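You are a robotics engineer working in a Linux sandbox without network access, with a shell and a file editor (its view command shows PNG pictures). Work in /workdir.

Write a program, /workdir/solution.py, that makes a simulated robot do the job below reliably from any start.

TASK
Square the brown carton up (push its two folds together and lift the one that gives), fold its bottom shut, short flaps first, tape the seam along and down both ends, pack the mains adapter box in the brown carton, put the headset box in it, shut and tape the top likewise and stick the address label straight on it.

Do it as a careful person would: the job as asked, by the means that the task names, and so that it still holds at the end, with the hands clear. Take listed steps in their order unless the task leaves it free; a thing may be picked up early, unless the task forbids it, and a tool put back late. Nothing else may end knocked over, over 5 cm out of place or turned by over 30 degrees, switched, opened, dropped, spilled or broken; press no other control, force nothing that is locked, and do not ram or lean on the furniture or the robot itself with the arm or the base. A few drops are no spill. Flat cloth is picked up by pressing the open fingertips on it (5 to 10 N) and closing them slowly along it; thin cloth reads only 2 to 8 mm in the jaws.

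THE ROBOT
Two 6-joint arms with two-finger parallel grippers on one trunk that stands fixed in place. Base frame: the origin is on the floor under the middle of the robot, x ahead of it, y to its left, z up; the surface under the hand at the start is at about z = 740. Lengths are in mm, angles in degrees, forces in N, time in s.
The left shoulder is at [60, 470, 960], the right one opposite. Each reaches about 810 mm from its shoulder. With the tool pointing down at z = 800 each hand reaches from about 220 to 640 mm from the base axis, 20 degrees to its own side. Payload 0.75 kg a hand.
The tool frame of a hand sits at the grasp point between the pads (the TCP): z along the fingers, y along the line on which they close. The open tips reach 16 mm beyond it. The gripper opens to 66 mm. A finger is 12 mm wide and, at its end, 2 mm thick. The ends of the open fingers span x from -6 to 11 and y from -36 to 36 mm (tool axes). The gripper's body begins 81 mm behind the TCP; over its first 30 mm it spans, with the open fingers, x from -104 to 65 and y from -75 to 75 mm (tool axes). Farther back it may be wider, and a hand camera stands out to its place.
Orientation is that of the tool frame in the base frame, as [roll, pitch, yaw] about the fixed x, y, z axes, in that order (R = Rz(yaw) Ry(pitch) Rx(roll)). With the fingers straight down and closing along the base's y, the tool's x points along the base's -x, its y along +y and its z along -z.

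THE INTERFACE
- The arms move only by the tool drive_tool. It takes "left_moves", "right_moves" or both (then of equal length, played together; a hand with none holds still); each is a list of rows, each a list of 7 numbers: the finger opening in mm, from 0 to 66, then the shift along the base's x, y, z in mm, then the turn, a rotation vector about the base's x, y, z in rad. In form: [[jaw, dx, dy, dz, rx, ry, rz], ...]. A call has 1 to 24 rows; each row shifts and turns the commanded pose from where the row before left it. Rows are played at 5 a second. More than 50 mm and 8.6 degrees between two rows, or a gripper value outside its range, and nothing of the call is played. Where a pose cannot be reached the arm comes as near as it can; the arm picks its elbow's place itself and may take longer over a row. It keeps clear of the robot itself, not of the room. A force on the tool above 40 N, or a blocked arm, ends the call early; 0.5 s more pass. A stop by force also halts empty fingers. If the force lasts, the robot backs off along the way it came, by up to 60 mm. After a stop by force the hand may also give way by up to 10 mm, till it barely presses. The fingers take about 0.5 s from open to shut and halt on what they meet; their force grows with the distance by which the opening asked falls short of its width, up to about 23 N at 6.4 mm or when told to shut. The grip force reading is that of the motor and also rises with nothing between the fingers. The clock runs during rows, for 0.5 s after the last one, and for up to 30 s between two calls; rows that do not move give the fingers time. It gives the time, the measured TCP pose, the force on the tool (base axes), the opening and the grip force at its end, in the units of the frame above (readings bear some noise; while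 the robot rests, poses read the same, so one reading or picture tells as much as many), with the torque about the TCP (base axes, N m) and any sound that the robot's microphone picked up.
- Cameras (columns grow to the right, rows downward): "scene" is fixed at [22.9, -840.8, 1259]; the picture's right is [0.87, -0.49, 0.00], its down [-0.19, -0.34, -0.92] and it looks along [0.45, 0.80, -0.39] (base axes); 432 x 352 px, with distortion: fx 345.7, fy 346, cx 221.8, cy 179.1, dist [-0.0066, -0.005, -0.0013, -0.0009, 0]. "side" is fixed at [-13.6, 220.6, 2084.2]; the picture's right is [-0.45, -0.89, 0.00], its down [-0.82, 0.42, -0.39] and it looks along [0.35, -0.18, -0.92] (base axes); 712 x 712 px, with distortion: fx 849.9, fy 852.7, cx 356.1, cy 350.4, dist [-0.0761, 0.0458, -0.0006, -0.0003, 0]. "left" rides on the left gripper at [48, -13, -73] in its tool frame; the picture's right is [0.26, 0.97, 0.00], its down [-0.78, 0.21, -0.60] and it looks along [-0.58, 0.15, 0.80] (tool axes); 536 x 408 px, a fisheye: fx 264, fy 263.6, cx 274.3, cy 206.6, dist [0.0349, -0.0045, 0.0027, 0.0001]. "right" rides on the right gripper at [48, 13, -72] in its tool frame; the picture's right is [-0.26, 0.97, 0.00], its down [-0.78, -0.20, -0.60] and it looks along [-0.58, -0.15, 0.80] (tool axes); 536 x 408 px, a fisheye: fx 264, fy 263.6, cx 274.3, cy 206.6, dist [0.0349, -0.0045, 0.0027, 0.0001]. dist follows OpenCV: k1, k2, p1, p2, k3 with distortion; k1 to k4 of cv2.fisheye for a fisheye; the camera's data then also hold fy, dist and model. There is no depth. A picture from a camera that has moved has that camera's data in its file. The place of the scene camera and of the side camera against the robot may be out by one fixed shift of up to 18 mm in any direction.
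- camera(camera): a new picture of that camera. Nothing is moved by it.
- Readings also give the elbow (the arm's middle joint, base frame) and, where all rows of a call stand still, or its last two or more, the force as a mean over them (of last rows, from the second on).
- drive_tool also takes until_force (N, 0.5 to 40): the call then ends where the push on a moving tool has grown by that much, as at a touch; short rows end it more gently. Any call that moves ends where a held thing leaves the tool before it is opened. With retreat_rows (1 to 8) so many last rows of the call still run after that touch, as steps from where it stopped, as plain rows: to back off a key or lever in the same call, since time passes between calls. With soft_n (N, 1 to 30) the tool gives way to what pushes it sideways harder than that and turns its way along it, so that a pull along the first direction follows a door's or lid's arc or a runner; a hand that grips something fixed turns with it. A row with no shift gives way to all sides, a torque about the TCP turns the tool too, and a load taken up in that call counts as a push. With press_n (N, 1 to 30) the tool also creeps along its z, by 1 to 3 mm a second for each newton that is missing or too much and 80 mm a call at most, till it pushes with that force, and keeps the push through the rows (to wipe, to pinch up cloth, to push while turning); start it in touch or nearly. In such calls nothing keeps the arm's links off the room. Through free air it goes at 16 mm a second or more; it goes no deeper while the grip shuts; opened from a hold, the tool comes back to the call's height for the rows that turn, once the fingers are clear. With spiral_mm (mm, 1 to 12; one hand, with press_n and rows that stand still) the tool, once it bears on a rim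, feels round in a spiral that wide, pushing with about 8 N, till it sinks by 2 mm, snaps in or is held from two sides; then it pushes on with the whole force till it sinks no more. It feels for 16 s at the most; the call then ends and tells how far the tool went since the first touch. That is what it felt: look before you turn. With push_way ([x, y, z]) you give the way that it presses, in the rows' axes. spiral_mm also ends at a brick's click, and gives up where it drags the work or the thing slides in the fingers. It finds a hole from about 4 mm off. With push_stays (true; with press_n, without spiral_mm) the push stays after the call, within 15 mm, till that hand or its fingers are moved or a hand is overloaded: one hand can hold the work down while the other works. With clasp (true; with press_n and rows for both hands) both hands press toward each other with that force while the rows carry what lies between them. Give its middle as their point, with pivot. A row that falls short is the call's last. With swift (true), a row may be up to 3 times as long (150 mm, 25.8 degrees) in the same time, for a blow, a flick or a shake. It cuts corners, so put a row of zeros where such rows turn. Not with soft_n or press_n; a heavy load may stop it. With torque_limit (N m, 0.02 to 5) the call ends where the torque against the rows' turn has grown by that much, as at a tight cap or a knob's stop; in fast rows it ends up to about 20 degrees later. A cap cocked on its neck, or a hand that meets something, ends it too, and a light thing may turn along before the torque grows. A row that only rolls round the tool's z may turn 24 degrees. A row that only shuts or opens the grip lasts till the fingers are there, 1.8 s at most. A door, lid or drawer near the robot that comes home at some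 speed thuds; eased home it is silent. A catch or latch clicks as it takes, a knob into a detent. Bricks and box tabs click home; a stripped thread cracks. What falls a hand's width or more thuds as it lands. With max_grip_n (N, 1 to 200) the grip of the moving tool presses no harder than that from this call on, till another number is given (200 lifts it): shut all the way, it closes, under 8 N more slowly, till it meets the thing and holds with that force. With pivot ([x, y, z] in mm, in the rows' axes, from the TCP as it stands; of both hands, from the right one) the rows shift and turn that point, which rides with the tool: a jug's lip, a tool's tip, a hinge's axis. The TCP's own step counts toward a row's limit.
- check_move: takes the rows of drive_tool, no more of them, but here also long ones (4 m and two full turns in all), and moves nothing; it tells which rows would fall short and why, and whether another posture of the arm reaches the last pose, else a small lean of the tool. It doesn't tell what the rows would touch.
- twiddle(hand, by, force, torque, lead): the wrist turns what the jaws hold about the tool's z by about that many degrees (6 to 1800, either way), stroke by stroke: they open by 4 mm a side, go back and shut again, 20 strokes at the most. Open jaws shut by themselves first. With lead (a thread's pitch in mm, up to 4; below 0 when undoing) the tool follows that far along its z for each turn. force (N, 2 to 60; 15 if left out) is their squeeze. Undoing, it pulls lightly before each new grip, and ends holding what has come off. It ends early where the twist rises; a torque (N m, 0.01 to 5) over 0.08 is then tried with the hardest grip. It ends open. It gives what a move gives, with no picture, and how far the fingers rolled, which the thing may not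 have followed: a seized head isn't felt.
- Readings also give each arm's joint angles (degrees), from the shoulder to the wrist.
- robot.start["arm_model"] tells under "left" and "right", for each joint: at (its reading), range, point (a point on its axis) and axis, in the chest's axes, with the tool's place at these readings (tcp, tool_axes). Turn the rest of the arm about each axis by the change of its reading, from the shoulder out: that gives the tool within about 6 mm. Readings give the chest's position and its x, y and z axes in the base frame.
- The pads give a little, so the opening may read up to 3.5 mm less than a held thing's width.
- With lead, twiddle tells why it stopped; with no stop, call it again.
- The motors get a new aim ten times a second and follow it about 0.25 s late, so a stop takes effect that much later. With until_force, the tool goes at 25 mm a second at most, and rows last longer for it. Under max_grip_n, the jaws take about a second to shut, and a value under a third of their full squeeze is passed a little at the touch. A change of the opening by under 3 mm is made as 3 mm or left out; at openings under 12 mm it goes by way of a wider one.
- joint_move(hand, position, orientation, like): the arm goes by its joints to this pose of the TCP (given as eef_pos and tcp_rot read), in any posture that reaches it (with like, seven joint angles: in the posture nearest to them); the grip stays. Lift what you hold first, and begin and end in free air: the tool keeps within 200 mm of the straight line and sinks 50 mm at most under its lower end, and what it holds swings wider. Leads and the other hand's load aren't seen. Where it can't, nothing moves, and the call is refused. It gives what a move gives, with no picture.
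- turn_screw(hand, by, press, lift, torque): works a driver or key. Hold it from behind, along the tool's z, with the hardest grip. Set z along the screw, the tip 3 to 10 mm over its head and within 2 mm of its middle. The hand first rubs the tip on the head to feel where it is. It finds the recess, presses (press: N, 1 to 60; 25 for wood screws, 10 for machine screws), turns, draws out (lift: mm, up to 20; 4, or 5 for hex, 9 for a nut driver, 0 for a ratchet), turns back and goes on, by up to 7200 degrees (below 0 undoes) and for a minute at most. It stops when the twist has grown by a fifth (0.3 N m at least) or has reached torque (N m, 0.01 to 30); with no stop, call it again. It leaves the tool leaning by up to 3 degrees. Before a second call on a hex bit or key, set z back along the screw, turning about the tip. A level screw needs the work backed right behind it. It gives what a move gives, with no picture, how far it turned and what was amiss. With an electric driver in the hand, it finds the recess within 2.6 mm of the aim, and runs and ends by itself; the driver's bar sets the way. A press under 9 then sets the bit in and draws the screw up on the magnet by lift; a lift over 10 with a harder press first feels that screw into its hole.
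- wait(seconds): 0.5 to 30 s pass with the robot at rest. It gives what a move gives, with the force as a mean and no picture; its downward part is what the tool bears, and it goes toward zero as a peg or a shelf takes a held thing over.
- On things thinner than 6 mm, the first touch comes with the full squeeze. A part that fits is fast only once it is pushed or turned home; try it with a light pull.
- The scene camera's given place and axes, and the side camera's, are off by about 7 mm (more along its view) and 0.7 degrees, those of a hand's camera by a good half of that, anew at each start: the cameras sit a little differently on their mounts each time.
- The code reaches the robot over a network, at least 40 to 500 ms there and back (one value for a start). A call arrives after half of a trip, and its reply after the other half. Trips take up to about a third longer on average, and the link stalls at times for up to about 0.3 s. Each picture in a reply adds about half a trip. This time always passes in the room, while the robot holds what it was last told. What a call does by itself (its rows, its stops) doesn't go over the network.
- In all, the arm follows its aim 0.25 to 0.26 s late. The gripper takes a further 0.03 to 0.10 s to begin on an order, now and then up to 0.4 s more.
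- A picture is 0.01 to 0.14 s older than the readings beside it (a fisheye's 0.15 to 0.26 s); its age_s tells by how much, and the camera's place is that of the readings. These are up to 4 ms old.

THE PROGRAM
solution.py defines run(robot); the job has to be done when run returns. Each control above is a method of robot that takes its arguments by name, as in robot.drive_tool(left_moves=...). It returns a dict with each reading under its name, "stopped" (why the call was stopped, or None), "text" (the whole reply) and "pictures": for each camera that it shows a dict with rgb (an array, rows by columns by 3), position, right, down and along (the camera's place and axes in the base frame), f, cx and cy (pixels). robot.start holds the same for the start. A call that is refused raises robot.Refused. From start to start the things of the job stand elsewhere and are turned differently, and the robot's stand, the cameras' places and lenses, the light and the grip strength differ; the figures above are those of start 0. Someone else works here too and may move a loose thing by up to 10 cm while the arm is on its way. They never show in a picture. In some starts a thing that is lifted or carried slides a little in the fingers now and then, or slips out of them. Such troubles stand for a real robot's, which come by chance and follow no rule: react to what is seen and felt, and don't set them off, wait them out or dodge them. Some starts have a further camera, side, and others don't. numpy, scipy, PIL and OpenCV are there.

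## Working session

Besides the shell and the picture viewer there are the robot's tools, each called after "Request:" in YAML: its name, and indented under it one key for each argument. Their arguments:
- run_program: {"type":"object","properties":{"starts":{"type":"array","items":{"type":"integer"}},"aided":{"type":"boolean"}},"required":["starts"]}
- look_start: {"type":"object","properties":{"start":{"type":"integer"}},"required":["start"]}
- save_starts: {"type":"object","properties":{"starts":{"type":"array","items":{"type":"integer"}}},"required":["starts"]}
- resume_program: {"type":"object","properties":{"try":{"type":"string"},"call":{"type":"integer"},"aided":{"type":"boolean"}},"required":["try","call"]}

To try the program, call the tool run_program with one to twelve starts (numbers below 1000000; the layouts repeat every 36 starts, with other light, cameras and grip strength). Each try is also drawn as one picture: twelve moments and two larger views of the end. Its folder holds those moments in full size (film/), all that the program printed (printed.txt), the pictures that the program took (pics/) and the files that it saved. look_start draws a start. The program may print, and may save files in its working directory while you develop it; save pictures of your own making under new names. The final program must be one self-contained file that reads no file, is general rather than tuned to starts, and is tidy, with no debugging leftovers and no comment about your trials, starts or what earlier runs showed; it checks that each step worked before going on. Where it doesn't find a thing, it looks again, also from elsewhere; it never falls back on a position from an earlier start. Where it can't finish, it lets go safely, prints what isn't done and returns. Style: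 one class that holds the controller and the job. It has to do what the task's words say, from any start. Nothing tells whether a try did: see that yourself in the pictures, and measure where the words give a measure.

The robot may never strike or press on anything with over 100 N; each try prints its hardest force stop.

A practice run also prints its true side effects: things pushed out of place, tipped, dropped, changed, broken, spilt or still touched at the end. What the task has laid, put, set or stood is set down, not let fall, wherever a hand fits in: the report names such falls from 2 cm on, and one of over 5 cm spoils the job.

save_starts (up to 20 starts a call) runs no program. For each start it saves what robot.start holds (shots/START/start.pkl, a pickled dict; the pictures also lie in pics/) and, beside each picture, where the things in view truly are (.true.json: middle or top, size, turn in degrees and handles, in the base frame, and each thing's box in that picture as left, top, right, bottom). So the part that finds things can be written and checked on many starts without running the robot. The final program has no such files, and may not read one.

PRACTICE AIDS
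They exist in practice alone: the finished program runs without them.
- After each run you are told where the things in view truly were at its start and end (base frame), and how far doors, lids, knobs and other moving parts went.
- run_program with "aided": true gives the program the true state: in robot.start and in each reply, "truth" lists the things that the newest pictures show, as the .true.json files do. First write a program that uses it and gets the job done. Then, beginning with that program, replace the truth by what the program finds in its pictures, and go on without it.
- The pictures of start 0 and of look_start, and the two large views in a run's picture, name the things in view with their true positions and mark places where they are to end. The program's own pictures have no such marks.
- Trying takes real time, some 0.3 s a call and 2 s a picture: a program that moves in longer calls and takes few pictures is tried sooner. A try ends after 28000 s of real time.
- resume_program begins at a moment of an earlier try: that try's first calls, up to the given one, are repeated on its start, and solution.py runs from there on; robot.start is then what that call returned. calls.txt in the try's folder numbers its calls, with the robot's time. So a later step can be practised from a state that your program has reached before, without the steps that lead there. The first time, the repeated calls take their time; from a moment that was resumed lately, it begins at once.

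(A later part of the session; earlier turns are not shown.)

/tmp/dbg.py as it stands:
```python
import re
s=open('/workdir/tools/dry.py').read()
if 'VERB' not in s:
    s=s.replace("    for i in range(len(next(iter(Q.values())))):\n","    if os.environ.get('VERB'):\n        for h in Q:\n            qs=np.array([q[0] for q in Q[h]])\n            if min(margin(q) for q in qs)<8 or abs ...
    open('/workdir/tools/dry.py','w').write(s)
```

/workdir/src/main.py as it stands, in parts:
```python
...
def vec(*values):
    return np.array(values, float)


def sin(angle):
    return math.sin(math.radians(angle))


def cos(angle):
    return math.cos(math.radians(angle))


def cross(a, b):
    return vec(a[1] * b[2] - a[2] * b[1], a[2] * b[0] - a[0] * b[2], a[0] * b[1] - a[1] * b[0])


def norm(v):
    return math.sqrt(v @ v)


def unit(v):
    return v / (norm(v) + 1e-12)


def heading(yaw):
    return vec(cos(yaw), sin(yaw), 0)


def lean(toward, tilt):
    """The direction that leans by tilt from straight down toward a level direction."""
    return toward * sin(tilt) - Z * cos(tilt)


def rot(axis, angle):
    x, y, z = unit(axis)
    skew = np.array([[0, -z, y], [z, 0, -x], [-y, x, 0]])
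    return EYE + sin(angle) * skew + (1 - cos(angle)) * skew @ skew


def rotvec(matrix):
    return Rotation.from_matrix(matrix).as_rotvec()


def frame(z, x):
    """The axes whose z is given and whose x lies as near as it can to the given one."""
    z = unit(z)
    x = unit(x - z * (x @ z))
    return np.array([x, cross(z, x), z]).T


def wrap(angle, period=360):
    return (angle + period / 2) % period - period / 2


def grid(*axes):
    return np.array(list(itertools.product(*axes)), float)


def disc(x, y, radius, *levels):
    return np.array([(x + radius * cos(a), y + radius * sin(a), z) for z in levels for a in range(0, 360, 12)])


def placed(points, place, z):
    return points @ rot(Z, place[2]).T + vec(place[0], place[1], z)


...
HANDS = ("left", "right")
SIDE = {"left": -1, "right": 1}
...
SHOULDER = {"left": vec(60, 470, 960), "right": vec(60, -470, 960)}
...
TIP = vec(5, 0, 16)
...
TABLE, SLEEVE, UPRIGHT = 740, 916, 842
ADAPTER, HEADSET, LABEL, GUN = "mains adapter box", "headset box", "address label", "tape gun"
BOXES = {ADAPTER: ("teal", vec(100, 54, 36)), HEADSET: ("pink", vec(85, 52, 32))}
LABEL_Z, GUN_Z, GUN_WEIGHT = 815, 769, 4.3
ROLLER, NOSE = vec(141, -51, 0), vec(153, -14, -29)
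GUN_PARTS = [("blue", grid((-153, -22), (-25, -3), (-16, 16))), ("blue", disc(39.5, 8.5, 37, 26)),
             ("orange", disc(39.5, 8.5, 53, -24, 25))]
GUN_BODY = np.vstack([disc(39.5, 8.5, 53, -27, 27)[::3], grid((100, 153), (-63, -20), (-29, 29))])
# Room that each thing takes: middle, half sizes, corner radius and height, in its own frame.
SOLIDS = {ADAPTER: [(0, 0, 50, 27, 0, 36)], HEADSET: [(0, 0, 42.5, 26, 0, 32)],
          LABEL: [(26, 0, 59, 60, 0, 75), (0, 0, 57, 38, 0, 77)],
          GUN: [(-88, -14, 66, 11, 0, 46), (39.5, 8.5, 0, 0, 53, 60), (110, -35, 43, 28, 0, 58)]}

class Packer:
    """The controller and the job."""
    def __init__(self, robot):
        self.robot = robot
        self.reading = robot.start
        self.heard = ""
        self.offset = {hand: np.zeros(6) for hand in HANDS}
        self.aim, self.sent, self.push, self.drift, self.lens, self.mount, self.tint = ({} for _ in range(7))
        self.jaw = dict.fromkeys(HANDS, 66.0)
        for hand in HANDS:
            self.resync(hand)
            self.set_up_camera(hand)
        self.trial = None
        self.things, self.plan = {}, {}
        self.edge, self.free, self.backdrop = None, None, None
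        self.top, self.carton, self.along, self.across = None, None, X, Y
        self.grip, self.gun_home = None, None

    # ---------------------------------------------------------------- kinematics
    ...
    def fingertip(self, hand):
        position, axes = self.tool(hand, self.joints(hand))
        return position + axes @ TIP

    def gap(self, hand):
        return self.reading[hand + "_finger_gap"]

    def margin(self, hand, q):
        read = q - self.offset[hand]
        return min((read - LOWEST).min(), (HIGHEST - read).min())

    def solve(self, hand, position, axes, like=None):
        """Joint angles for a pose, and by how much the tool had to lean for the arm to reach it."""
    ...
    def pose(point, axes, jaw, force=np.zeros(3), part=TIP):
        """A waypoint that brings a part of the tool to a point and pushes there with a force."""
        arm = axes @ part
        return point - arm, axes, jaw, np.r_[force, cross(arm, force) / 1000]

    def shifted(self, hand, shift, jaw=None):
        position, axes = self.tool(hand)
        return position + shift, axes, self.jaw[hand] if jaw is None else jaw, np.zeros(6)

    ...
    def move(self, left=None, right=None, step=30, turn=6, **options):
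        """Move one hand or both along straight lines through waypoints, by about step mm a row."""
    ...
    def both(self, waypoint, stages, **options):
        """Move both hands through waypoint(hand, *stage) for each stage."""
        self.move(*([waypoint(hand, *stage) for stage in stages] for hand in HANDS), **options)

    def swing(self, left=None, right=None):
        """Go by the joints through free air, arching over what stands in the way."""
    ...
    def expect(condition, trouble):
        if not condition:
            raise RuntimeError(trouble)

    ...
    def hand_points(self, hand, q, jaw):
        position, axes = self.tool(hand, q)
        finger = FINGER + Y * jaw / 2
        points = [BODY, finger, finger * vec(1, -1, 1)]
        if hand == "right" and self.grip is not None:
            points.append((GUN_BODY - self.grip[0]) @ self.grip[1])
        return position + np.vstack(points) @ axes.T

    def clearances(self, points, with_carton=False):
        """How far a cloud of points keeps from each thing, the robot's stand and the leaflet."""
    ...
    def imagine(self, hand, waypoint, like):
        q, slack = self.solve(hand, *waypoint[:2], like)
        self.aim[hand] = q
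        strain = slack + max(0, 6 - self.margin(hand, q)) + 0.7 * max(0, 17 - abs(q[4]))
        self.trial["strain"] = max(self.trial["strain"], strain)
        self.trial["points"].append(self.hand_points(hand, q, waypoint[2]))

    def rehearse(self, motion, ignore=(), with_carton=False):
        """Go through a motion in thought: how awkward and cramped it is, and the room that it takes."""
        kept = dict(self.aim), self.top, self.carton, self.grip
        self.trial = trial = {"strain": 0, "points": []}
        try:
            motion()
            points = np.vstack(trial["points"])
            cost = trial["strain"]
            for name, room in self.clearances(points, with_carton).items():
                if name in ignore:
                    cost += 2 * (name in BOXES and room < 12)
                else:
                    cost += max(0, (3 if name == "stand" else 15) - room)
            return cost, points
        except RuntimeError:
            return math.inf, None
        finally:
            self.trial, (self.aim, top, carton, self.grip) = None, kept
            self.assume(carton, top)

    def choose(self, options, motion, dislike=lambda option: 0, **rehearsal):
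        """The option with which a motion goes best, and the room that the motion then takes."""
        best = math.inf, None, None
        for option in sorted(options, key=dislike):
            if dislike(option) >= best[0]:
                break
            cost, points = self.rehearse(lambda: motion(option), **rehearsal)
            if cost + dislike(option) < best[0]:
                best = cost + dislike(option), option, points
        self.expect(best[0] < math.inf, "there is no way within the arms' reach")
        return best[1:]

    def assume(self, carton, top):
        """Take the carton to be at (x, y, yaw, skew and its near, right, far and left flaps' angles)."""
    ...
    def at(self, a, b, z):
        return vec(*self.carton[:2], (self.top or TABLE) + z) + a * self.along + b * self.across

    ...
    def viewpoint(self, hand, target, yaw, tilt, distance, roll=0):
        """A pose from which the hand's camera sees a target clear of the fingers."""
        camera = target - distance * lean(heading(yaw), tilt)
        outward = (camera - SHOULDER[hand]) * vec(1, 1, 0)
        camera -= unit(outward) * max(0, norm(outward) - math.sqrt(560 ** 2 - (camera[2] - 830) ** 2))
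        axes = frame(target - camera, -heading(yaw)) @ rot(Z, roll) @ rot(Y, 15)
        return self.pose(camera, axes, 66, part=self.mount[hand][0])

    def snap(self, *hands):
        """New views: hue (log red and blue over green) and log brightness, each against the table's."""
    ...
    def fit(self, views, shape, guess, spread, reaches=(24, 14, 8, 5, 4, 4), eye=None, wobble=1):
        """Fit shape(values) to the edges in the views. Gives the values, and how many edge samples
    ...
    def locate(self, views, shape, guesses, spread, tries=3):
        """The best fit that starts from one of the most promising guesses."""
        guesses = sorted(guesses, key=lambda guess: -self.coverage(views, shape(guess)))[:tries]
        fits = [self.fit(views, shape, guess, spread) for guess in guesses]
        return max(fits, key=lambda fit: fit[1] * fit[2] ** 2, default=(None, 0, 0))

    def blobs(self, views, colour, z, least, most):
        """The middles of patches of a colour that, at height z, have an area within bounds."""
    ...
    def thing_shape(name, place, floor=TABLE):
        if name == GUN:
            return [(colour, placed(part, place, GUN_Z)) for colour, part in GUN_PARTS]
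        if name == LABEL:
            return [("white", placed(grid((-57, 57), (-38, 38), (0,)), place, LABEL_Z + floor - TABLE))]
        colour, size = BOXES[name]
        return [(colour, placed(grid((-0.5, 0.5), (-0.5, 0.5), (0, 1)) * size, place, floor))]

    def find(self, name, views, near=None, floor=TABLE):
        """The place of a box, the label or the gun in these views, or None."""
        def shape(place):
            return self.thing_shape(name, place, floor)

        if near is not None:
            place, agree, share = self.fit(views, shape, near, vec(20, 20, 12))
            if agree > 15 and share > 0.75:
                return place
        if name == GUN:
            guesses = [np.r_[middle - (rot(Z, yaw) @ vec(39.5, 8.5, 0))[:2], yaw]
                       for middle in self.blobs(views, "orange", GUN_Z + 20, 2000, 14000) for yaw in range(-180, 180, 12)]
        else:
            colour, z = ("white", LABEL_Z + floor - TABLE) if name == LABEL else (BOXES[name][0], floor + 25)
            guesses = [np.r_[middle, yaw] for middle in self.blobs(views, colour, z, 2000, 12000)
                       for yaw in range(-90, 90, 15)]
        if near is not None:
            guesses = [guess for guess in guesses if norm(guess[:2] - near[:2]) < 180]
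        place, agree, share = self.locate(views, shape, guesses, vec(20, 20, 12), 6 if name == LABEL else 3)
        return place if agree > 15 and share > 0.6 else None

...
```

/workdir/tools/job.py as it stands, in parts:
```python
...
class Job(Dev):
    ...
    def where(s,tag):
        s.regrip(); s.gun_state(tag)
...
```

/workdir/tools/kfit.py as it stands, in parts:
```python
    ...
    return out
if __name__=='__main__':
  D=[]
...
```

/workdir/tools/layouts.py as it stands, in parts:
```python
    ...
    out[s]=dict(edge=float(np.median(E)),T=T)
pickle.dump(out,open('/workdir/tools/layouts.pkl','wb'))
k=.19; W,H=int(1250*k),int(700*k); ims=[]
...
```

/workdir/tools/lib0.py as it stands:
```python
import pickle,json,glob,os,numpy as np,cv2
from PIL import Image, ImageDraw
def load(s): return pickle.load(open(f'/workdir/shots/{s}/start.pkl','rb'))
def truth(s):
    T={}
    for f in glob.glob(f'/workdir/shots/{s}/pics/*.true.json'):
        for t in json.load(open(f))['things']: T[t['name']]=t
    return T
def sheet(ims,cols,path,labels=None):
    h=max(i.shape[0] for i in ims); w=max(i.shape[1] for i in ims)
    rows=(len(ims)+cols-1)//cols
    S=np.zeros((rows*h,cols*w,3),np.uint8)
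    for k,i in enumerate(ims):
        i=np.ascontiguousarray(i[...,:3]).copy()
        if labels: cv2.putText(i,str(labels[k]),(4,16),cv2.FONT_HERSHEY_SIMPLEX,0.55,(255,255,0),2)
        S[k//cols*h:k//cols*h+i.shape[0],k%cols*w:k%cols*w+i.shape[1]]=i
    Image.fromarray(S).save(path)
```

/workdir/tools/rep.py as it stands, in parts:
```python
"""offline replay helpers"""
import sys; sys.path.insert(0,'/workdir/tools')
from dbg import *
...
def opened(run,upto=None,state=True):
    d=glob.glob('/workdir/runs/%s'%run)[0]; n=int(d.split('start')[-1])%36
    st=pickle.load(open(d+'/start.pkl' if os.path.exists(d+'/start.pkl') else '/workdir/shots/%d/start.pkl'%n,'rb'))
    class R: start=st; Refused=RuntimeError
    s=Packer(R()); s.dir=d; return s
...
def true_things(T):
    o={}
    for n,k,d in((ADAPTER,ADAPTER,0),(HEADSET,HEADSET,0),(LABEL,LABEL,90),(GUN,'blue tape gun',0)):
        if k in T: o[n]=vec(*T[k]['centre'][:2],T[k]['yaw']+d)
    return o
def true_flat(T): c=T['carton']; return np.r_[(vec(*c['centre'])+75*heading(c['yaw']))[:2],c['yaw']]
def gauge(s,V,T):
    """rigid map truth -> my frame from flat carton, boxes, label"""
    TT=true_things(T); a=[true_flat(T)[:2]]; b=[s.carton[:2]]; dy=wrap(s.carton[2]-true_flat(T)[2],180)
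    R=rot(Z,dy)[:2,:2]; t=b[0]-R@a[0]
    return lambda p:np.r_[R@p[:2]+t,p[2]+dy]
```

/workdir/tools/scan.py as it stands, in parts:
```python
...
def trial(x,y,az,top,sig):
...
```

View /workdir/view/a.png

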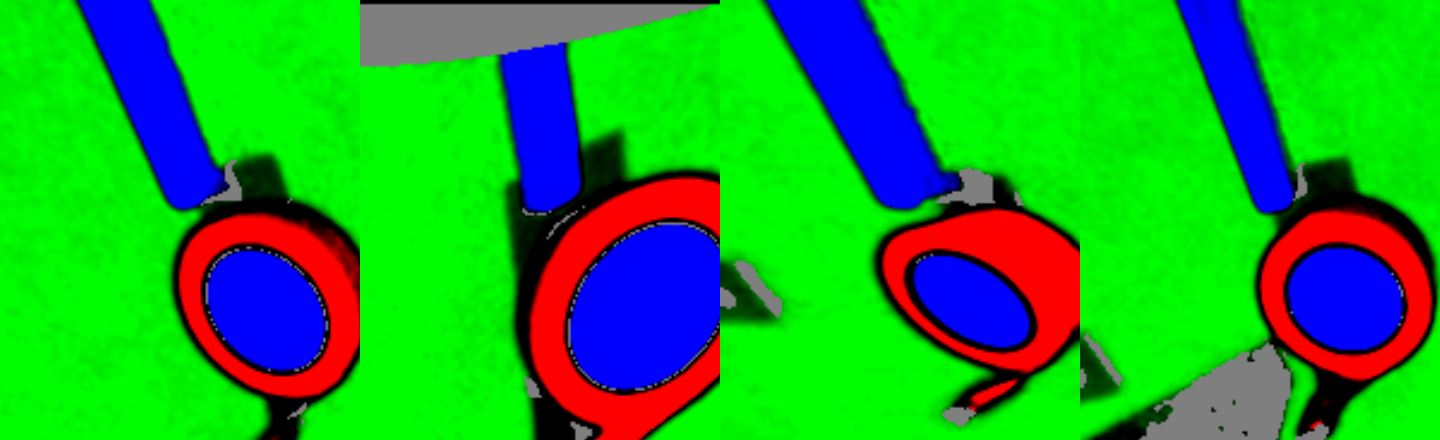

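```bash
cd /workdir
python3 - <<'E'
p='src/main.py'; t=open(p).read()
a=t.index('GUN_PARTS = '); b=t.index('# Room that each')
t=t[:a]+'''GUN_PARTS = [grid((-152, -25), (-26, -7), (-15, 15)), disc(35, 10, 35, 24.5)]
GUN_BODY = np.vstack([disc(35, 10, 53, -27, 27)[::3], grid((100, 153), (-63, -20), (-29, 29))])
'''+t[b:]
t=t.replace("GUN: [(-88, -14, 66, 11, 0, 46), (39.5, 8.5, 0, 0, 53, 60)","GUN: [(-88, -16, 66, 11, 0, 46), (35, 10, 0, 0, 53, 60)")
t=t.replace("return [(colour, placed(part, place, GUN_Z)) for colour, part in GUN_PARTS]",'return [("blue", placed(part, place, GUN_Z)) for part in GUN_PARTS]')
t=t.replace('''vec(39.5, 8.5, 0))[:2], yaw]
                       for middle in self.blobs(views, "orange", GUN_Z + 20, 2000, 14000) for yaw in range(-180, 180, 12)]''','''vec(35, 10, 0))[:2], yaw]
                       for middle in self.blobs(views, "blue", GUN_Z + 24, 1500, 6000) for yaw in range(-180, 180, 10)]''')
t=t.replace("        self.grip, self.gun_home = None, None\n","        self.grip = None\n")
t+='''
    def viewpoints(self, hands, target, distance, tilt, change=0):
        """Poses from which hands see a target from their own side, or from so far round it."""
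        poses = {}
        for hand in hands:
            way = target - SHOULDER[hand]
            poses[hand] = self.viewpoint(hand, target, math.degrees(math.atan2(way[1], way[0])) + SIDE[hand] * change,
                                         tilt, distance)
        return poses

    def look_at_carton(self, expected, spread, hands=HANDS):
        """Measure the carton, taking it to be about as expected; look from elsewhere while it is unclear."""
        self.assume(expected, self.top)
        target, views = self.at(0, 0, -20 if self.top else 30), []
        for change in (0, 30, -25):
            self.swing(**self.viewpoints(hands, target, 370, 42, change))
            views += self.snap(*hands)
            if len(views) < 2:
                continue
            carton, agree, share = self.fit(views, self.carton_shape, self.carton, spread, (36, 24, 14, 8, 5, 4, 4))
            if share < 0.7:
                guesses = [self.carton + np.r_[shift, np.zeros(5)] for shift in grid(*[range(-80, 81, 40)] * 2, (-25, 0, 25))]
                carton, agree, share = self.locate(views, self.carton_shape, guesses, spread)
            if agree > 80 and share > 0.7:
                self.assume(carton, self.top)
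                return views
        raise RuntimeError("the carton does not look as it should")

    def look_for(self, name, hand):
        """Find a thing again: from where the hand is, then from above its last place, then all about."""
        last = self.things.get(name)
        spots = [] if last is None else [None, last[:2]]
        for spot in spots + [vec(x, -y * SIDE[hand]) for x, y in ((380, 300), (560, 300), (420, 60), (420, 540))]:
            if spot is not None:
                self.swing(**self.viewpoints([hand], vec(*spot, TABLE), 380, 15))
            place = self.find(name, self.snap(hand), last)
            if place is not None:
                self.things[name] = place
                return last is not None and norm(place[:2] - last[:2]) < 12 and abs(wrap(place[2] - last[2], 180)) < 8
        raise RuntimeError(f"the {name} is not to be seen")

    def close_in(self, name, hand, hover):
        """Bring a hand to hover() until a look from there finds the thing where it was thought to be."""
        for _ in range(4):
            self.swing(**{hand: hover()})
            if self.look_for(name, hand):
                return
        raise RuntimeError(f"the {name} does not stay in one place")

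    # ---------------------------------------------------------------- erecting the carton

    def drag_motion(self, to):
        """Slide the flat carton under the fingertips of the nearer hand."""
        start, end = self.at(0, 0, 10), vec(*to, TABLE + 10)
        hand = HANDS[int(start[1] + end[1] < 0)]
        outward = unit((start - SHOULDER[hand]) * vec(1, 1, 0))
        axes, pull = frame(lean(outward, 15), -outward), 2.5 * unit(end - start)
        self.swing(**{hand: self.pose(start + 90 * Z, axes, 66)})
        self.move(**{hand: [self.pose(start + 15 * Z, axes, 66), self.pose(start, axes, 66, -7 * Z)]}, step=15)
        self.move(**{hand: [self.pose(start, axes, 66, pull - 7 * Z), self.pose(end, axes, 66, pull - 7 * Z),
                            self.pose(end, axes, 66), self.pose(end + 15 * Z, axes, 66)]}, step=12)
        self.move(**{hand: self.shifted(hand, 90 * Z)})
        self.assume(np.r_[to, self.carton[2:]], None)

    def at_fold(self, hand, skew, force, z, out=0, tilt=25):
        """Fingertips against a fold of the lying carton; the right fold rises as the walls open by skew."""
        toward = -SIDE[hand] * self.along
        if hand == "left":
            return self.pose(self.at(-189 - out, 0, z), frame(lean(toward, tilt), -self.across), 0, force * toward)
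        point = self.at(35 + 152 * cos(skew) + out, 0, z + 152 * sin(skew))
        return self.pose(point, frame(lean(toward, 20), -toward), 66, force * toward, vec(0, 0, 20))

    def push_folds(self):
        """Push the folds together and lift the right one till the walls part, then open them wide."""
        self.swing(*(self.at_fold(hand, 0, 0, 110, 14) for hand in HANDS))
        self.both(self.at_fold, [(0, 0, 14, 14)], step=25)
        self.both(self.at_fold, [(0, 0, -6, 14)], step=8)
        low = {hand: 1 if self.trial else np.clip(self.fingertip(hand)[2] - TABLE, -5, 8) + 1 for hand in HANDS}
        low["right"] -= 2
        self.both(lambda hand, force, out: self.at_fold(hand, 0, force, low[hand], out), [(0, 14), (0, 0), (8, 0)], step=5)
        for force in range(10, 31, 3):
            self.move(self.at_fold("left", 0, force, low["left"]), self.at_fold("right", 0, force, 45, -3), step=8)
            if self.trial or norm(self.fingertip("left") - self.fingertip("right")) < 362:
                break
        stages = ((30, 7, 0, 25), (45, 7, 0, 25), (60, 6, 0, 28), (76, 5, 0, 34), (65, 3, 0, 34), (50, 1, 0, 34), (40, 0, 4, 34))
        self.both(lambda hand, skew, force, out, tilt: self.at_fold(hand, skew, force, low[hand], out, tilt), stages, step=10)
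        self.move(self.at_fold("left", 0, 0, 10, 10, 34), self.at_fold("right", 28, 0, 20, 30), step=8)
        self.move(self.at_fold("left", 0, 0, 150, 40, 34), self.at_fold("right", 40, 0, 110, 40))

    def stand_motion(self, grasp, to=None):
        """Pinch the raised fold, roll the carton in the air and stand it with its bottom flaps up."""
        slope, inward = grasp
        skew, hold = self.carton[3], frame(vec(cos(inward), -sin(inward), 0), Y)
        hinge, fold = self.at(-110 - 75 * cos(skew), 0, 0), self.at(110 + 71 * cos(skew), 0, 146 * sin(skew) + 3)

        def lying(angle):
            toward = -cos(angle) * self.along - sin(angle) * Z
            return np.array([toward, -self.across, cross(self.across, toward)]).T

        def raised(angle):
            return hinge - 370 * lying(angle)[:, 0]

        def grip(point, axes, jaw, back=0):
            return self.pose(point + axes @ vec(14, 15, 0), axes @ hold, jaw, part=back * Z)

        self.swing(right=grip(fold + 70 * Z, lying(slope), 66, 70))
        self.move(right=[grip(fold, lying(slope), 66, 50), grip(fold, lying(slope), 66)], step=18)
        self.move(right=[grip(fold + 10 * Z, lying(slope - 2), 30), grip(raised(17) - 8 * self.along, lying(24), 0)]
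                  + [grip(raised(20), lying(20), 0)] * 3, step=10)
        self.expect(self.trial or self.gap("right") > 3, "the raised fold is not between the fingers")
        lifted, standing = lying(5), np.array([Y, Z, X]).T
        halfway = Rotation.from_rotvec(rotvec(standing @ lifted.T) / 2).as_matrix() @ lifted
        self.move(right=grip(raised(20) + 80 * Z, lifted, 0), step=20)
        if to is None:
            return
        foot = vec(to[0], to[1] - 185, SLEEVE - 50.5)
        self.move(right=[grip(foot + 110 * Z, halfway, 0), grip(foot + 60 * Z, standing, 0)], step=20)
        self.move(right=[grip(foot - 3 * Z, standing, jaw) for jaw in (0, 0, 12, 20, 30, 45, 66)], step=8)
        self.move(right=[grip(foot, standing, 66, 60), grip(foot + 130 * Z, standing, 66, 80)], step=20)
        self.assume(np.r_[to[:2], -97, 17], SLEEVE)

    def square_motion(self, to):
        """Take the standing sleeve by its short flaps and shear it past square, so that it stays open."""
        def pinch(hand, middle, yaw, skew, jaw, up=0, out=0):
            side, short = SIDE[hand], heading(yaw + skew)
            point = vec(*middle, SLEEVE + 43) + side * (
                110 * heading(yaw) - (55 if hand == "left" else 42) * short + out * cross(short, Z))
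            return self.pose(point, frame(lean(short, 30 * (hand == "left")), -short), jaw, part=TIP + up * Z)

        now, place = (self.carton[:2], *self.carton[2:4]), to[:2]
        self.swing(*(pinch(hand, *now, 44, 90, 8) for hand in HANDS))
        self.both(pinch, [(*now, 44, 45, 8)])
        self.both(pinch, [(*now, 44, 0, 8), (*now, 20, 0, 2)] + [(*now, 0)] * 3, step=10)
        self.expect(self.trial or min(map(self.gap, HANDS)) > 0.8, "a short flap is not between the fingers")
        stages = [((now[0] + place) / 2, -90, 50), (place, -90, 90), (place + (0, 15), -95, 140), (place, -80, 100),
                  (place, to[2] - 4, 72)]
        self.both(pinch, [(*stage, 0) for stage in stages], turn=5)
        self.both(pinch, [(*stages[-1], 40)] * 2 + [(*stages[-1], 40, 70)])
        for middle, yaw, skew in stages:
            self.assume(np.r_[middle, yaw, skew], SLEEVE)

    # ---------------------------------------------------------------- flaps

    def fold_short_flaps(self, to):
        """Pinch both short flaps, bring the carton square to its place, and push them in past level."""
        def on_flap(hand, carton, fold, jaw, tilt=0, radius=46, up=0, centred=False):
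            side, short = SIDE[hand], heading(carton[2] + carton[3])
            inward = -side * cross(short, Z)
            if centred:
                fold = self.carton[6 - side]
            point = (vec(*carton[:2], self.top + up) + side * (110 * heading(carton[2]) + 8 * short)
                     + (radius * sin(fold) - 2 * cos(fold)) * inward + (radius * cos(fold) + 2 * sin(fold)) * Z)
            axes = frame(lean(inward, tilt), -short)
            return self.pose(point, axes, jaw, part=TIP - side * Y * (2 if centred else max(jaw, 4) / 2))

        now, square = self.carton, np.r_[to, 94 if self.top == SLEEVE else 90]
        self.swing(*(on_flap(hand, now, 0, 56, 0, 46, 70, True) for hand in HANDS))
        self.both(on_flap, [(now, 0, jaw, 0, 46, 0, True) for jaw in (56, 20, 0, 0, 0)], step=15)
        self.expect(self.trial or min(map(self.gap, HANDS)) > 0.8, "a short flap is not between the fingers")
        self.both(on_flap, [(square, 0, 0)], step=15, turn=4)
        self.both(on_flap, [(square, *stage) for stage in (
            (6, 0, -3), (14, 0, -3), (22, 8, 0), (30, 16, 4), (38, 24, 10), (46, 34, 16, 48), (55, 44, 22, 50),
            (65, 50, 28, 52), (80, 50, 34, 54), (95, 50, 34, 54), (110, 50, 34, 54))], step=8)
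        self.both(on_flap, [(square, 80, 50, 34, 54), (square, 55, 50, 30, 56), (square, 25, 50, 20, 100)], step=15)
        self.assume(np.r_[to[:2], to[2] + 3, 88, now[4], 56, now[6], 56], self.top)

    def on_long_flap(self, side, fold, jaw, roll, dz=0, radius=50, back=0, centred=False):
        """The left hand at the left end of the far (side 1) or near (side -1) long flap."""
        inward = -side * self.across
        point = (self.at(-84, side * 75, 3 + dz) + (radius * sin(fold) - 2 * cos(fold)) * inward
                 + (radius * cos(fold) + 2 * sin(fold)) * Z)
        axes = rot(cross(Z, inward), roll) @ frame(lean(self.along, 42 if self.top == SLEEVE else 28), -self.along)
        return self.pose(point, axes, jaw, part=TIP + side * Y * (2 if centred else max(jaw, 4) / 2) + back * Z)

    def fold_long_flaps(self):
        """The right hand keeps the short flaps down, then the far flap, while the left folds the long ones."""
        def over_short_flaps(z, jaw, a, back=0):
            axes = rot(Z, -4) @ rot(self.along, 16) @ frame(lean(-self.along, 28), -self.across)
            return self.pose(self.at(-a, 4, z), axes, jaw, part=TIP + Y * (jaw / 2 + 1) + back * Z)

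        def over_far_flap(z):
            return self.pose(self.at(25, 42, z), frame(lean(-self.along, 35), self.along), 0)

        def push(side, *stages, step=8):
            self.move([self.on_long_flap(side, *stage) for stage in stages], step=step)

        def take(side):
            fold = np.clip(self.carton[5 + side], -25, 45)
            self.swing(self.on_long_flap(side, fold, 36, max(fold, 0), 0, 50, 70, True))
            push(side, *[(fold, jaw, max(fold, 0), 0, 50, 0, True) for jaw in (36, 0, 0, 0)], step=15)
            self.expect(self.trial or self.gap("left") > 0.8, "a long flap is not between the fingers")
            return [(angle, 0, angle, -angle / 10) for angle in (14, 28, 42) if angle > min(fold, 41)]

        home = ((52, 0, 50, -8), (62, 0, 56, -13), (70, 10, 50, -14), (78, 22, 40, -15), (86, 32, 28, -20),
                (96, 36, 16, -24), (98, 36, 12, -30))
        first = take(1)
        self.swing(right=over_short_flaps(110, 64, 52))
        self.move(right=over_short_flaps(45, 64, 60))
        self.move(right=[over_short_flaps(z, 64, a) for z, a in ((25, 56), (8, 50), (-8, 44), (-20, 32))], step=8)
        push(1, *first)
        self.move(right=[over_short_flaps(0, 50, 42, 10), over_short_flaps(5, 50, 42, 90)], step=15)
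        self.move(right=over_short_flaps(30, 50, -60, 120))
        push(1, *home)
        self.swing(right=over_far_flap(110))
        self.move(right=over_far_flap(20))
        self.move(right=over_far_flap(-22), step=8)
        push(1, (80, 36, 12), (70, 36, 0, 40, 50, 70), step=30)
        push(-1, *take(-1), *home)
        push(-1, (85, 36, 12), (60, 36, 12), (40, 36, 5, 0, 60), (30, 50, 0, 0, 85, 30), step=12)
        self.hold_flaps_shut()
        self.move(right=self.shifted("right", 45 * Z))
        self.move(right=self.shifted("right", 60 * self.along - 60 * self.across + 20 * Z))

    def astride_seam(self, a, z, force=0, b=0):
        return self.pose(self.at(a, b, z), frame(lean(self.along, 45), -self.along), 66, -force * Z)

    def hold_flaps_shut(self):
        self.move([self.astride_seam(-75, 110), self.astride_seam(-45, 60)])
        self.move([self.astride_seam(-45, 30), self.astride_seam(-45, 0, 6), self.astride_seam(-50, -4, 16)], step=8)
        self.assume(np.r_[self.carton[:3], np.full(5, 90)], self.top)

    # ---------------------------------------------------------------- tape

    @staticmethod
    def gun_grip(pitch, u=-40, depth=0):
        """The TCP in the gun's frame, and the tool's axes in it."""
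        return vec(u, -16.5, -depth), frame(vec(sin(pitch), 0, -cos(pitch)), X)

    def at_gun(self, twist, jaw, up=0, tip=0, tilt=0):
        """The right hand on the handle of the gun, which is tipped up about its nose."""
        place = self.things[GUN]
        point, axes = self.gun_grip(8, -38, 5)
        gun, nose = rot(Z, place[2]), placed(NOSE, place, GUN_Z)
        point = nose + rot(gun[:, 1], tip) @ gun @ (point - NOSE) + up * Z
        return point, rot(gun[:, 1], -tilt) @ rot(Z, twist) @ gun @ axes, jaw, np.zeros(6)

    def gun_twist(self):
        def motion(twist):
            self.swing(right=self.at_gun(twist, 50, 130))
            self.move(right=[self.at_gun(twist, 0), self.at_gun(twist, 0, 0, 36, 9), self.at_gun(twist, 0, 130, 36, 9)])

        return self.choose(range(-16, 17, 4), motion, lambda twist: abs(twist) / 6, ignore=[GUN])[0]

    def take_gun(self):
        """Grip the handle lightly and tip the gun up till its tail lies against the hand, then grip hard."""
        self.close_in(GUN, "right", lambda: self.at_gun(self.gun_twist(), 66, 130))
        twist = self.gun_twist()
        self.move(right=self.at_gun(twist, 50, 40))
        self.move(right=self.at_gun(twist, 50), step=10)
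        self.move(right=[self.at_gun(twist, 0)] * 7, max_grip_n=18)
        self.expect(12 < self.gap("right") < 30, "the gun's handle is not between the fingers")
        self.move(right=[self.at_gun(twist, 0, 0, 0.8 * arc, arc ** 2 / 225) for arc in range(5, 46, 5)], step=8)
        self.move(right=[self.at_gun(twist, 0, 0, 36, 9)] * 4, max_grip_n=200)
        self.grip = self.gun_grip(51)
        self.move(right=self.shifted("right", 30 * Z), step=8)
        self.move(right=self.shifted("right", 100 * Z))

    def measure_grip(self):
        """See how the gun really lies in the fingers."""
        def grip(values):
            point, axes = self.gun_grip(*values[:3])
            return point, rot(X, values[3]) @ rot(Z, values[4]) @ axes

        def shape(values):
            point, axes = grip(values)
            return [("blue", (part - point) @ axes) for part in GUN_PARTS]

        values, agree, share = self.fit(self.snap("right"), shape, vec(49, -44, 0, 0, 0), vec(6, 10, 5, 2, 2),
                                        (50, 36, 24, 14, 8, 5, 4), lambda view, _: self.mount["right"], 0.2)
        self.expect(agree > 15 and share > 0.5, "the gun does not lie in the hand as it should")
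        self.grip = grip(values)

    def put_gun_back(self):
        twist = self.gun_twist()
        self.swing(right=self.at_gun(twist, 0, 110, 45))
        self.move(right=self.at_gun(twist, 0, 10, 45), step=15)
        self.move(right=[self.at_gun(twist, 0, 0, tip) for tip in range(40, -1, -5)], step=8)
        self.grip = None
        self.move(right=[self.at_gun(twist, jaw) for jaw in (0, 50, 50, 50)])
        self.move(right=self.at_gun(twist, 50, 160))

    def roller(self, a, z, pitch, forward=0, down=0, b=6):
        """The gun's roller at a point of the seam, pressing along it and down, the gun pitched over it."""
        nose = cos(pitch) * self.along - sin(pitch) * Z
        gun = np.array([nose, cross(nose, self.across), -self.across]).T
        arm, force = gun @ (ROLLER - self.grip[0]), forward * self.along - down * Z
        torque = cross(arm, force) / 1000
        axes = rot(self.across, 4 * torque @ self.across) @ gun @ self.grip[1]
        return self.at(a, b, z) - arm, axes, 0, np.r_[force, torque]

    def tape_motion(self):
        """Roll up the right end, along the seam and down the left end, and tear the tape off."""
        def roll(*stages, step):
            self.move(right=[self.roller(*stage) for stage in stages], step=step)

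        def beside_seam(z, force=0):
            axes = frame(lean(rot(Z, -58) @ self.along, 48), -Z) @ rot(Z, 295)
            return self.pose(self.at(-30, 53, z), axes, 0, -force * Z)

        low, pitch = (-80, 30) if self.top == SLEEVE else (-74, 33)
        roll((150, -58, 112), step=30)
        roll((122, -58, 112), (122, -58, 112, -9), step=8)
        roll((122, -2, 112, -9), (119, 12, 110, -4), (112, 20, 105), (103, 18, 100), (103, 15, 98, 0, 10), step=6)
        roll((50, 15, 85, 0, 10), step=8)
        self.move([self.astride_seam(-50, 3), self.astride_seam(-60, 20), self.astride_seam(-70, 60, 0, 30)])
        self.swing(beside_seam(50))
        self.move([beside_seam(3), beside_seam(3, 14)], step=10)
        roll((-30, 15, 68, 0, 10), (-104, 15, 40, 0, 10, 9), step=8)
        roll((-108, 15, 33, 0, 3, 9), (-124, 13, 30, 0, 0, 9), (-126, -6, 30, 0, 0, 9), (-122, -8, 30, 9, 0, 9),
             (-122, low, pitch, 9, 0, 9), step=6)
        roll((-128, low, pitch + 1), (-150, -60, 45), (-170, -20, 60), (-185, 40, 75), step=12)
        self.move([beside_seam(3), beside_seam(28)])
        self.move(self.shifted("left", vec(60, 120, 55)))
        roll((-100, 110, 85), step=30)

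    def tape(self):
        self.take_gun()
        self.swing(right=self.roller(200, 20, 85))
        self.measure_grip()
        self.tape_motion()
        self.put_gun_back()

    # ---------------------------------------------------------------- turning over and packing

    def carry_motion(self, to):
        """Take the carton by its end walls between the fingers' edges and set it down at a place."""
        def clasp(hand, place, z, out, force=0):
            inward = -SIDE[hand] * heading(place[2])
            point = vec(*place[:2], self.top - 18 + z) - (113.5 + out) * inward
            return self.pose(point, frame(lean(inward, 20), -inward), 66, force * inward, -8 * X)

        now = self.carton
        self.swing(*(clasp(hand, now, 90, 25) for hand in HANDS))
        self.both(clasp, [(now, 0, 20)])
        self.both(clasp, [(now, 0, 0), (now, 0, 0, 5)], step=8)
        self.both(clasp, [(now, 8, 0, 5), (to, 8, 0, 5), (to, -2, 0, 5), (to, 0, 0), (to, 0, 20)], step=20, turn=4)
        self.both(clasp, [(to, 90, 30)])
        self.assume(np.r_[to[:3], now[3:]], self.top)

    def flip_motion(self):
        """Clasp the end walls between shut fingertips and roll the carton over onto its taped bottom."""
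        def clasp(hand, z, roll, out, force=0, pitch=14):
            inward, up = -SIDE[hand] * self.along, rot(self.along, -roll) @ Z
            pitch *= cos(roll)
            point = vec(*self.carton[:2], z) - (113.5 + out) * inward
            return self.pose(point, frame(cos(pitch) * inward - sin(pitch) * up, cross(self.along, up)), 0, force * inward)

        self.swing(*(clasp(hand, 940, 0, 40, 0, 30) for hand in HANDS))
        self.both(clasp, [(831, 0, 20)])
        self.both(clasp, [(831, 0, 0), (831, 0, 0, 8)], step=8)
        self.both(clasp, [(861, 0, 0, 8, 10), (930, 0, 0, 8, 0)], step=12)
        self.both(clasp, [(930, roll, 0, 8, 0) for roll in range(15, 181, 15)])
        self.both(clasp, [(858, 180, 0, 8, 10)], step=20)
        self.both(clasp, [(825, 180, 0, 8)], step=8)
        self.both(clasp, [(828, 180, 0), (828, 180, 20), (948, 180, 50, 0, 30)])
        self.assume(np.r_[self.carton[:3], 90], UPRIGHT)

    def splay_motion(self):
        """Bend both long flaps outward to make room for a hand between them."""
        def pinch(hand, fold, jaw, back=0, force=0):
            side = SIDE[hand]
            outward, toward = side * self.across, -side * self.along
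            point = self.at(0, side * 77, 3) + 50 * (cos(fold) * Z + sin(fold) * outward)
            axes = rot(cross(Z, outward), 0.7 * fold) @ frame(lean(toward, 30), toward)
            return self.pose(point, axes, jaw, force * (cos(fold) * outward - sin(fold) * Z), TIP + back * Z)

        self.swing(*(pinch(hand, 0, 40, 80) for hand in HANDS))
        self.both(pinch, [(0, 40), (0, 0), (0, 0), (0, 0)], step=15)
        self.both(pinch, [(15, 0, 0, 4), (30, 0, 0, 6), (42, 0, 0, 6), (30, 0, 0, 3), (16, 0), (16, 30), (16, 30)], step=8)
        self.both(pinch, [(16, 30, 80)])
        self.assume(np.r_[self.carton[:4], -15, 0, -15, 0], UPRIGHT)

    def at_box(self, name, place, z, jaw, more=0):
        """The left hand across a box whose foot is at height z; the adapter is held by its near end."""
        behind, tilt = (25, 15) if name == ADAPTER else (-26, 0)
        ahead = heading(place[2])
        point = vec(*place[:2], z + BOXES[name][1][2] - 2) - behind * ahead
        return point, frame(lean(ahead, tilt + more), -ahead), jaw, np.zeros(6)

    def box_place(self, name):
        """A box's place, with the one of its two headings by which the hand takes it more easily."""
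        def motion(place):
            self.swing(self.at_box(name, place, TABLE + 110, 66))
            self.move([self.at_box(name, place, TABLE, 66), self.at_box(name, place, TABLE + 150, 0)])

        places = [np.r_[self.things[name][:2], wrap(self.things[name][2] + turn)] for turn in (0, 180)]
        return self.choose(places, motion, lambda place: abs(wrap(place[2] + 40)) / 60, ignore=[name], with_carton=True)[0]

    def take_box(self, name):
        self.close_in(name, "left", lambda: self.at_box(name, self.box_place(name), TABLE + 100, 66))
        place = self.box_place(name)
        self.move(self.at_box(name, place, TABLE + 30, 66))
        self.move([self.at_box(name, place, TABLE, jaw) for jaw in (66, 0, 0, 0)], step=10)
        self.expect(45 < self.gap("left") < 58, f"the {name} is not between the fingers")
        self.move(self.at_box(name, place, TABLE + 170, 0))
        return place

    def park_motion(self, name, place):
        self.swing(self.at_box(name, place, TABLE + 130, 0))
        self.move(self.at_box(name, place, TABLE + 20, 0))
        self.move([self.at_box(name, place, TABLE, jaw) for jaw in (0, 66, 66)], step=8)
        self.move(self.at_box(name, place, TABLE + 130, 66))

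    def pack_motion(self, name):
        """Lower a held box between the flaps and set it down in its half of the carton."""
        def inside(a, z, jaw, more=0):
            return self.at_box(name, np.r_[self.at(a, 0, 0)[:2], self.carton[2]], TABLE + 7 + z, jaw, more)

        entry, end = (24, 48) if name == ADAPTER else (-48, -56)
        self.swing(inside(entry - 15, 205, 0, 15))
        self.move([inside(entry, 140, 0, 4), inside(entry, 45, 0)], step=15)
        self.move([inside(end, 45, 0), inside(end, 1, 0), inside(end, 1, 66), inside(end, 1, 66)], step=8)
        self.move([inside(end, 40, 66), inside(entry, 140, 66, 4), inside(entry - 15, 190, 66, 15)], step=15)

    # ---------------------------------------------------------------- label

    @staticmethod
    def on_label(point, yaw, pitch, twist, jaw):
        """The left hand's flat pinch on the end of a label that points along yaw."""
        axes = frame(cos(pitch) * heading(yaw) - sin(pitch) * Z, heading(yaw - 90))
        return Packer.pose(point, axes @ rot(Y, twist), jaw)

    def at_feeder(self, twist, back, up, jaw):
        place = self.things[LABEL]
        yaw = wrap(place[2], 180)
        return self.on_label(vec(*place[:2], LABEL_Z + up) - (39 + back) * heading(yaw), yaw, 15, twist, jaw)

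    def pull_label(self, twist):
        self.swing(self.at_feeder(twist, 70, 60, 30))
        self.move(self.at_feeder(twist, 45, 4, 24))
        self.move([self.at_feeder(twist, 0, 0, jaw) for jaw in (24, 0, 0, 0, 0)], step=8)
        self.move(self.at_feeder(twist, 30, 10, 0), step=6)
        self.move(self.at_feeder(twist, 40, 100, 0), step=10)

    def lay_label(self, twist):
        """Touch the label's free end down, lower the rest onto the carton and press it on."""
        def held(rise, pitch, jaw=0, up=0, back=0):
            point = self.at(57 - 96 * cos(rise) - back, -30, 5 + 96 * sin(rise) + up)
            return self.on_label(point, self.carton[2], pitch, twist, jaw)

        def finger(a, z, force=0, jaw=0):
            return self.pose(self.at(a, -30, z), frame(lean(-self.along, 25), self.along), jaw, -force * Z)

        self.swing(held(25, 10, 0, 60), finger(150, 120))
        self.move(held(25, 10, 0, 8), step=10)
        self.move([held(25, 10), held(18, 12), held(10, 17), held(3, 23)], step=6)
        self.move(right=finger(10, 40))
        self.move(right=[finger(10, 5), finger(10, 5, 8)], step=8)
        self.move([held(3, 23, 5, 2)] * 3 + [held(3, 23, 5, 2, 35)], step=6)
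        self.move(held(3, 23, 5, 60, 70))
        self.move(right=[finger(10, 5), finger(10, 22)], step=10)
        for a in (45, 15, -15, -45):
            self.move(right=[finger(a, 22, 0, 50), finger(a, 5, 0, 50), finger(a, 5, 10, 50), finger(a, 5, 0, 50),
                             finger(a, 22, 0, 50)], step=12)
        self.move(right=finger(40, 110))
'''
open(p,'w').write(t)
E
python3 - <<'E'
import sys; sys.path.insert(0,'/workdir/src')
from main import *
e=X; n=Y
# sign checks for the finger offsets
for h in HANDS:
    side=SIDE[h]; short=n; inward=-side*cross(short,Z); R=frame(lean(inward,10),-short); print(h,'y.m',R[:,1]@inward,'part should be -sign*Y, I use',-side)
for side in(1,-1):
    inward=-side*n; R=frame(lean(e,42),-e); print(side,'y.m',R[:,1]@inward,'I use',side)
R=rot(Z,-4)@rot(e,16)@frame(lean(-e,28),-n); print('hold y.-e',R[:,1]@-e,'part should be +sign*Y')
E
```

```text
left y.m -0.9848077530102385 part should be -sign*Y, I use 1
right y.m 0.9848077530102385 part should be -sign*Y, I use -1
1 y.m -0.9999999999976543 I use 1
-1 y.m 0.9999999999976543 I use -1
hold y.-e 0.8898235366642395 part should be +sign*Y
```

```bash
cd /workdir; cat >> src/main.py <<'E'

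    # ---------------------------------------------------------------- the job

    def closing_motion(self, place):
        self.fold_short_flaps(place)
        self.fold_long_flaps()
        self.grip = self.gun_grip(49, -44)
        self.swing(right=self.roller(200, 20, 85))
        self.tape_motion()
        self.grip = None

    def make_plan(self):
        """Choose where each part of the job is done. Gives the room that it all takes."""
        flat, plan, rooms = self.carton, self.plan, []

        def settle_on(name, options, motion, best, scale):
            plan[name], room = self.choose(options, motion, lambda option: norm((option - best) / scale), ignore=BOXES)
            rooms.append(room)

        def places(ys, yaws):
            return grid(max(self.edge + 115, 340) + np.arange(0, 130, 15), ys, yaws)

        def bottom(place):
            self.assume(np.r_[place[:2], place[2] - 4, 74], SLEEVE)
            self.closing_motion(place)

        def packing(place):
            self.assume(np.r_[plan["bottom"], np.full(5, 90)], SLEEVE)
            self.carry_motion(place)
            self.flip_motion()
            self.splay_motion()
            for name in BOXES:
                self.pack_motion(name)

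        def top(option):
            self.assume(np.r_[plan["packing"], 90, -15, 0, -15, 0], UPRIGHT)
            self.closing_motion(option[:3])
            self.lay_label(option[3])

        def opening(option):
            self.assume(flat, None)
            if option[:2].any():
                self.drag_motion(flat[:2] + option[:2])
            self.push_folds()
            self.assume(np.r_[self.at(-8, 0, 0)[:2], flat[2], 27], None)
            self.stand_motion(option[2:])

        def standing(place):
            self.assume(np.r_[flat[:2] + plan["opening"][:2], flat[2], 27], None)
            self.stand_motion(plan["opening"][2:], place)
            self.square_motion(plan["bottom"])

        works = places(range(-220, 31, 25), (-36, -40, -44, -48, -52))
        settle_on("bottom", works, bottom, vec(370, -95, -48), vec(25, 25, 3))
        settle_on("packing", places(range(-160, 81, 30), range(-106, -57, 8)), packing, vec(370, -40, -82), vec(30, 40, 8))
        settle_on("top", np.c_[works, np.zeros(len(works))], top, vec(370, -95, -48, 0), vec(25, 25, 3, 10))
        options = [option for option in grid(range(-120, 121, 40), range(-160, 281, 40), (30, 42), (20, 5, 35))
                   if flat[0] + option[0] > self.edge + 90 or not option[:2].any()]
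        settle_on("opening", options, opening, vec(0, 0, 30, 20), vec(12, 12, 8, 10))
        settle_on("standing", places(range(-180, 31, 30), (0,))[:, :2], standing, plan["bottom"][:2] + (15, 30), vec(40, 40))
        return np.vstack(rooms)
E
cat > tools/mock.py <<'E'
"""offline rehearsal of the plan on the 36 layouts"""
import sys; sys.path.insert(0,'/workdir/tools')
from rep import *
LAY=pickle.load(open('/workdir/tools/layouts.pkl','rb'))
class M(Packer):
    def choose(s,options,motion,dislike=lambda o:0,**k):
        o,p=super().choose(options,motion,dislike,**k); c=s.rehearse(lambda:motion(o),**k)[0]
        s.out.append((motion.__name__,o,c,{n:round(r) for n,r in s.clearances(p).items() if r<15 and n not in BOXES})); return o,p
def mock(n):
    st=pickle.load(open('/workdir/shots/%d/start.pkl'%n,'rb'))
    class R: start=st; Refused=RuntimeError
    s=M(R()); s.out=[]; L=LAY[n]; T={k.replace('brown ',''):v for k,v in L['T'].items()}; s.edge=L['edge']; s.things=true_things(T); f=true_flat(T); s.assume(np.r_[f,2],None)
    if GUN not in s.things: s.things[GUN]=vec(s.edge+185,f[1]-335,0)
    ys=np.arange(-800,560,10); s.backdrop=ys,np.where(abs(ys-f[1])<230,max(s.edge+390,540),1000.)
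    return s
if __name__=='__main__':
    for n in map(int,sys.argv[1:]) if sys.argv[1:] else range(36):
        s=mock(n); t=time.process_time()
        try: room=s.make_plan()
        except RuntimeError as e: print(n,e); room=None
        print(n,'%.0fs'%(time.process_time()-t),' '.join('%s%s%s'%(a[:2],','.join('%.0f'%x for x in o),' !%.0f%s'%(c,d or '') if c>2.5 else '') for a,o,c,d in s.out),'park' ,[k[0] for k,r in s.clearances(room).items() if k in BOXES and r<12] if room is not None else '',flush=True)
E
timeout 300 python3 tools/mock.py 17 12 0 9 31
```

```text
17 25s bo370,-95,-48 !5 pa340,-10,-90 !4 to355,-95,-48,0 op-40,0,30,5 !4{'address label': 13} st340,-30 park ['m']
12 28s bo372,-95,-48 !7 pa357,-40,-90 !7 to372,-95,-48,0 op-120,80,30,5 st387,-90 park ['m']
0 25s bo375,-95,-48 !4 pa360,-70,-90 !5 to375,-95,-48,0 op-80,40,30,20 !4 st390,-60 park ['m', 'h']
9 27s bo405,-95,-48 !10 pa405,-40,-98 !8 to405,-95,-48,0 !4 op-120,0,30,20 st420,-60 !6 park ['m', 'h']
31 24s bo443,-95,-52 !13 pa443,-10,-106 !10 to443,-95,-52,0 !7 op40,40,30,35 st473,-60 !8 park ['m', 'h']
```

```bash
cd /workdir; python3 - <<'E'
p='src/main.py'; t=open(p).read()
t=t.replace('''        self.trial["strain"] = max(self.trial["strain"], strain)
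''','''        self.expect(strain < self.trial["limit"], "too awkward")
        self.trial["strain"] = max(self.trial["strain"], strain)
''')
t=t.replace("def rehearse(self, motion, ignore=(), with_carton=False):","def rehearse(self, motion, limit=math.inf, ignore=(), with_carton=False):")
t=t.replace('''trial = {"strain": 0, "points": []}''','''trial = {"strain": 0, "limit": limit, "points": []}''')
t=t.replace("self.rehearse(lambda: motion(option), **rehearsal)","self.rehearse(lambda: motion(option), best[0] - dislike(option), **rehearsal)")
open(p,'w').write(t)
p='tools/mock.py'; t=open(p).read()
t=t.replace('''class M(Packer):
''','''class M(Packer):
    loud=False
    def imagine(s,hand,w,like):
        if s.loud:
            q,sl=s.solve(hand,*w[:2],like); st=sl+max(0,6-s.margin(hand,q))+.7*max(0,17-abs(q[4])); r={n[:9]:round(r) for n,r in s.clearances(s.hand_points(hand,q,w[2])).items() if r<(3 if n=='stand' else 15) and n not in BOXES}
            if st>2 or r: print('   ',[(f.name,f.lineno) for f in traceback.extract_stack() if f.filename.endswith('main.py') and f.name not in('move','swing','both','push','roll')][-1],hand,q.round(),'slack',sl,r)
        super().imagine(hand,w,like)
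''').replace("c=s.rehearse(lambda:motion(o),**k)[0]","s.loud=LOUD; c=s.rehearse(lambda:motion(o),**k)[0]; s.loud=False").replace("LAY=","LOUD=os.environ.get('LOUD'); LAY=",1)
open(p,'w').write(t)
E
LOUD=1 timeout 300 python3 tools/mock.py 17 9
```

```text
    ('fold_short_flaps', 889) left [ 63.  41.  29.   0. 107.  85.] slack 3 {}
    ('fold_long_flaps', 940) left [ 61.  22. 104.  56.  10. -24.] slack 0 {}
    ('fold_long_flaps', 940) left [ 65.  23. 102. -10.  11.  35.] slack 0 {}
    ('fold_long_flaps', 940) left [ 66.  24. 101. -25.  14.  48.] slack 0 {}
    ('push_folds', 809) left [ 43.  32. 116.  52.  23.  -4.] slack 0 {'address l': 14}
    ('push_folds', 818) left [ 41.  32. 118.  78.  26. -31.] slack 0 {'address l': 14}
    ('push_folds', 818) left [ 41.  32. 118.  78.  26. -31.] slack 0 {'address l': 14}
    ('push_folds', 818) left [ 41.  32. 118.  78.  26. -31.] slack 0 {'address l': 14}
    ('push_folds', 818) left [ 40.  32. 119.  79.  26. -32.] slack 0 {'address l': 13}
17 8s bo370,-95,-48 !5 pa340,-10,-90 !4 to355,-95,-48,0 op-40,0,30,5 !4{'address label': 13} st340,-30 park ['m']
    ('fold_short_flaps', 889) left [ 60.  41.  31.   0. 101.  82.] slack 8 {}
    ('fold_short_flaps', 893) left [ 60.  48.  30.   1. 101. 107.] slack 4 {}
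    ('fold_short_flaps', 893) left [ 60.  47.  32.   1.  98. 107.] slack 6 {}
    ('fold_short_flaps', 893) left [ 60.  47.  32.   0.  96. 106.] slack 5 {}
    ('fold_short_flaps', 893) left [ 61.  48.  31.  -1.  94. 106.] slack 3 {}
    ('fold_long_flaps', 936) right [ 32.  45.  31.  37. 103. -92.] slack 6 {}
    ('fold_long_flaps', 940) left [61. 25. 97.  4. 13. 18.] slack 0 {}
    ('splay_motion', 1101) right [ 29.  62.  29.  41.  88. 135.] slack 3 {}
    ('pack_motion', 1144) left [ 54.  66.  33.  11.  70. -47.] slack 0 {}
    ('pack_motion', 1144) left [ 54.  66.  33.  11.  70. -47.] slack 0 {}
    ('pack_motion', 1144) left [ 54.  66.  33.  11.  70. -47.] slack 0 {}
    ('pack_motion', 1143) left [ 54.  53.  32.   3.  88. -44.] slack 4 {}
    ('pack_motion', 1145) left [ 54.  53.  32.   3.  88. -44.] slack 4 {}
9 8s bo405,-95,-48 !10 pa405,-40,-98 !8 to405,-95,-48,0 !4 op-120,0,30,20 st420,-60 !6 park ['m', 'h']
```

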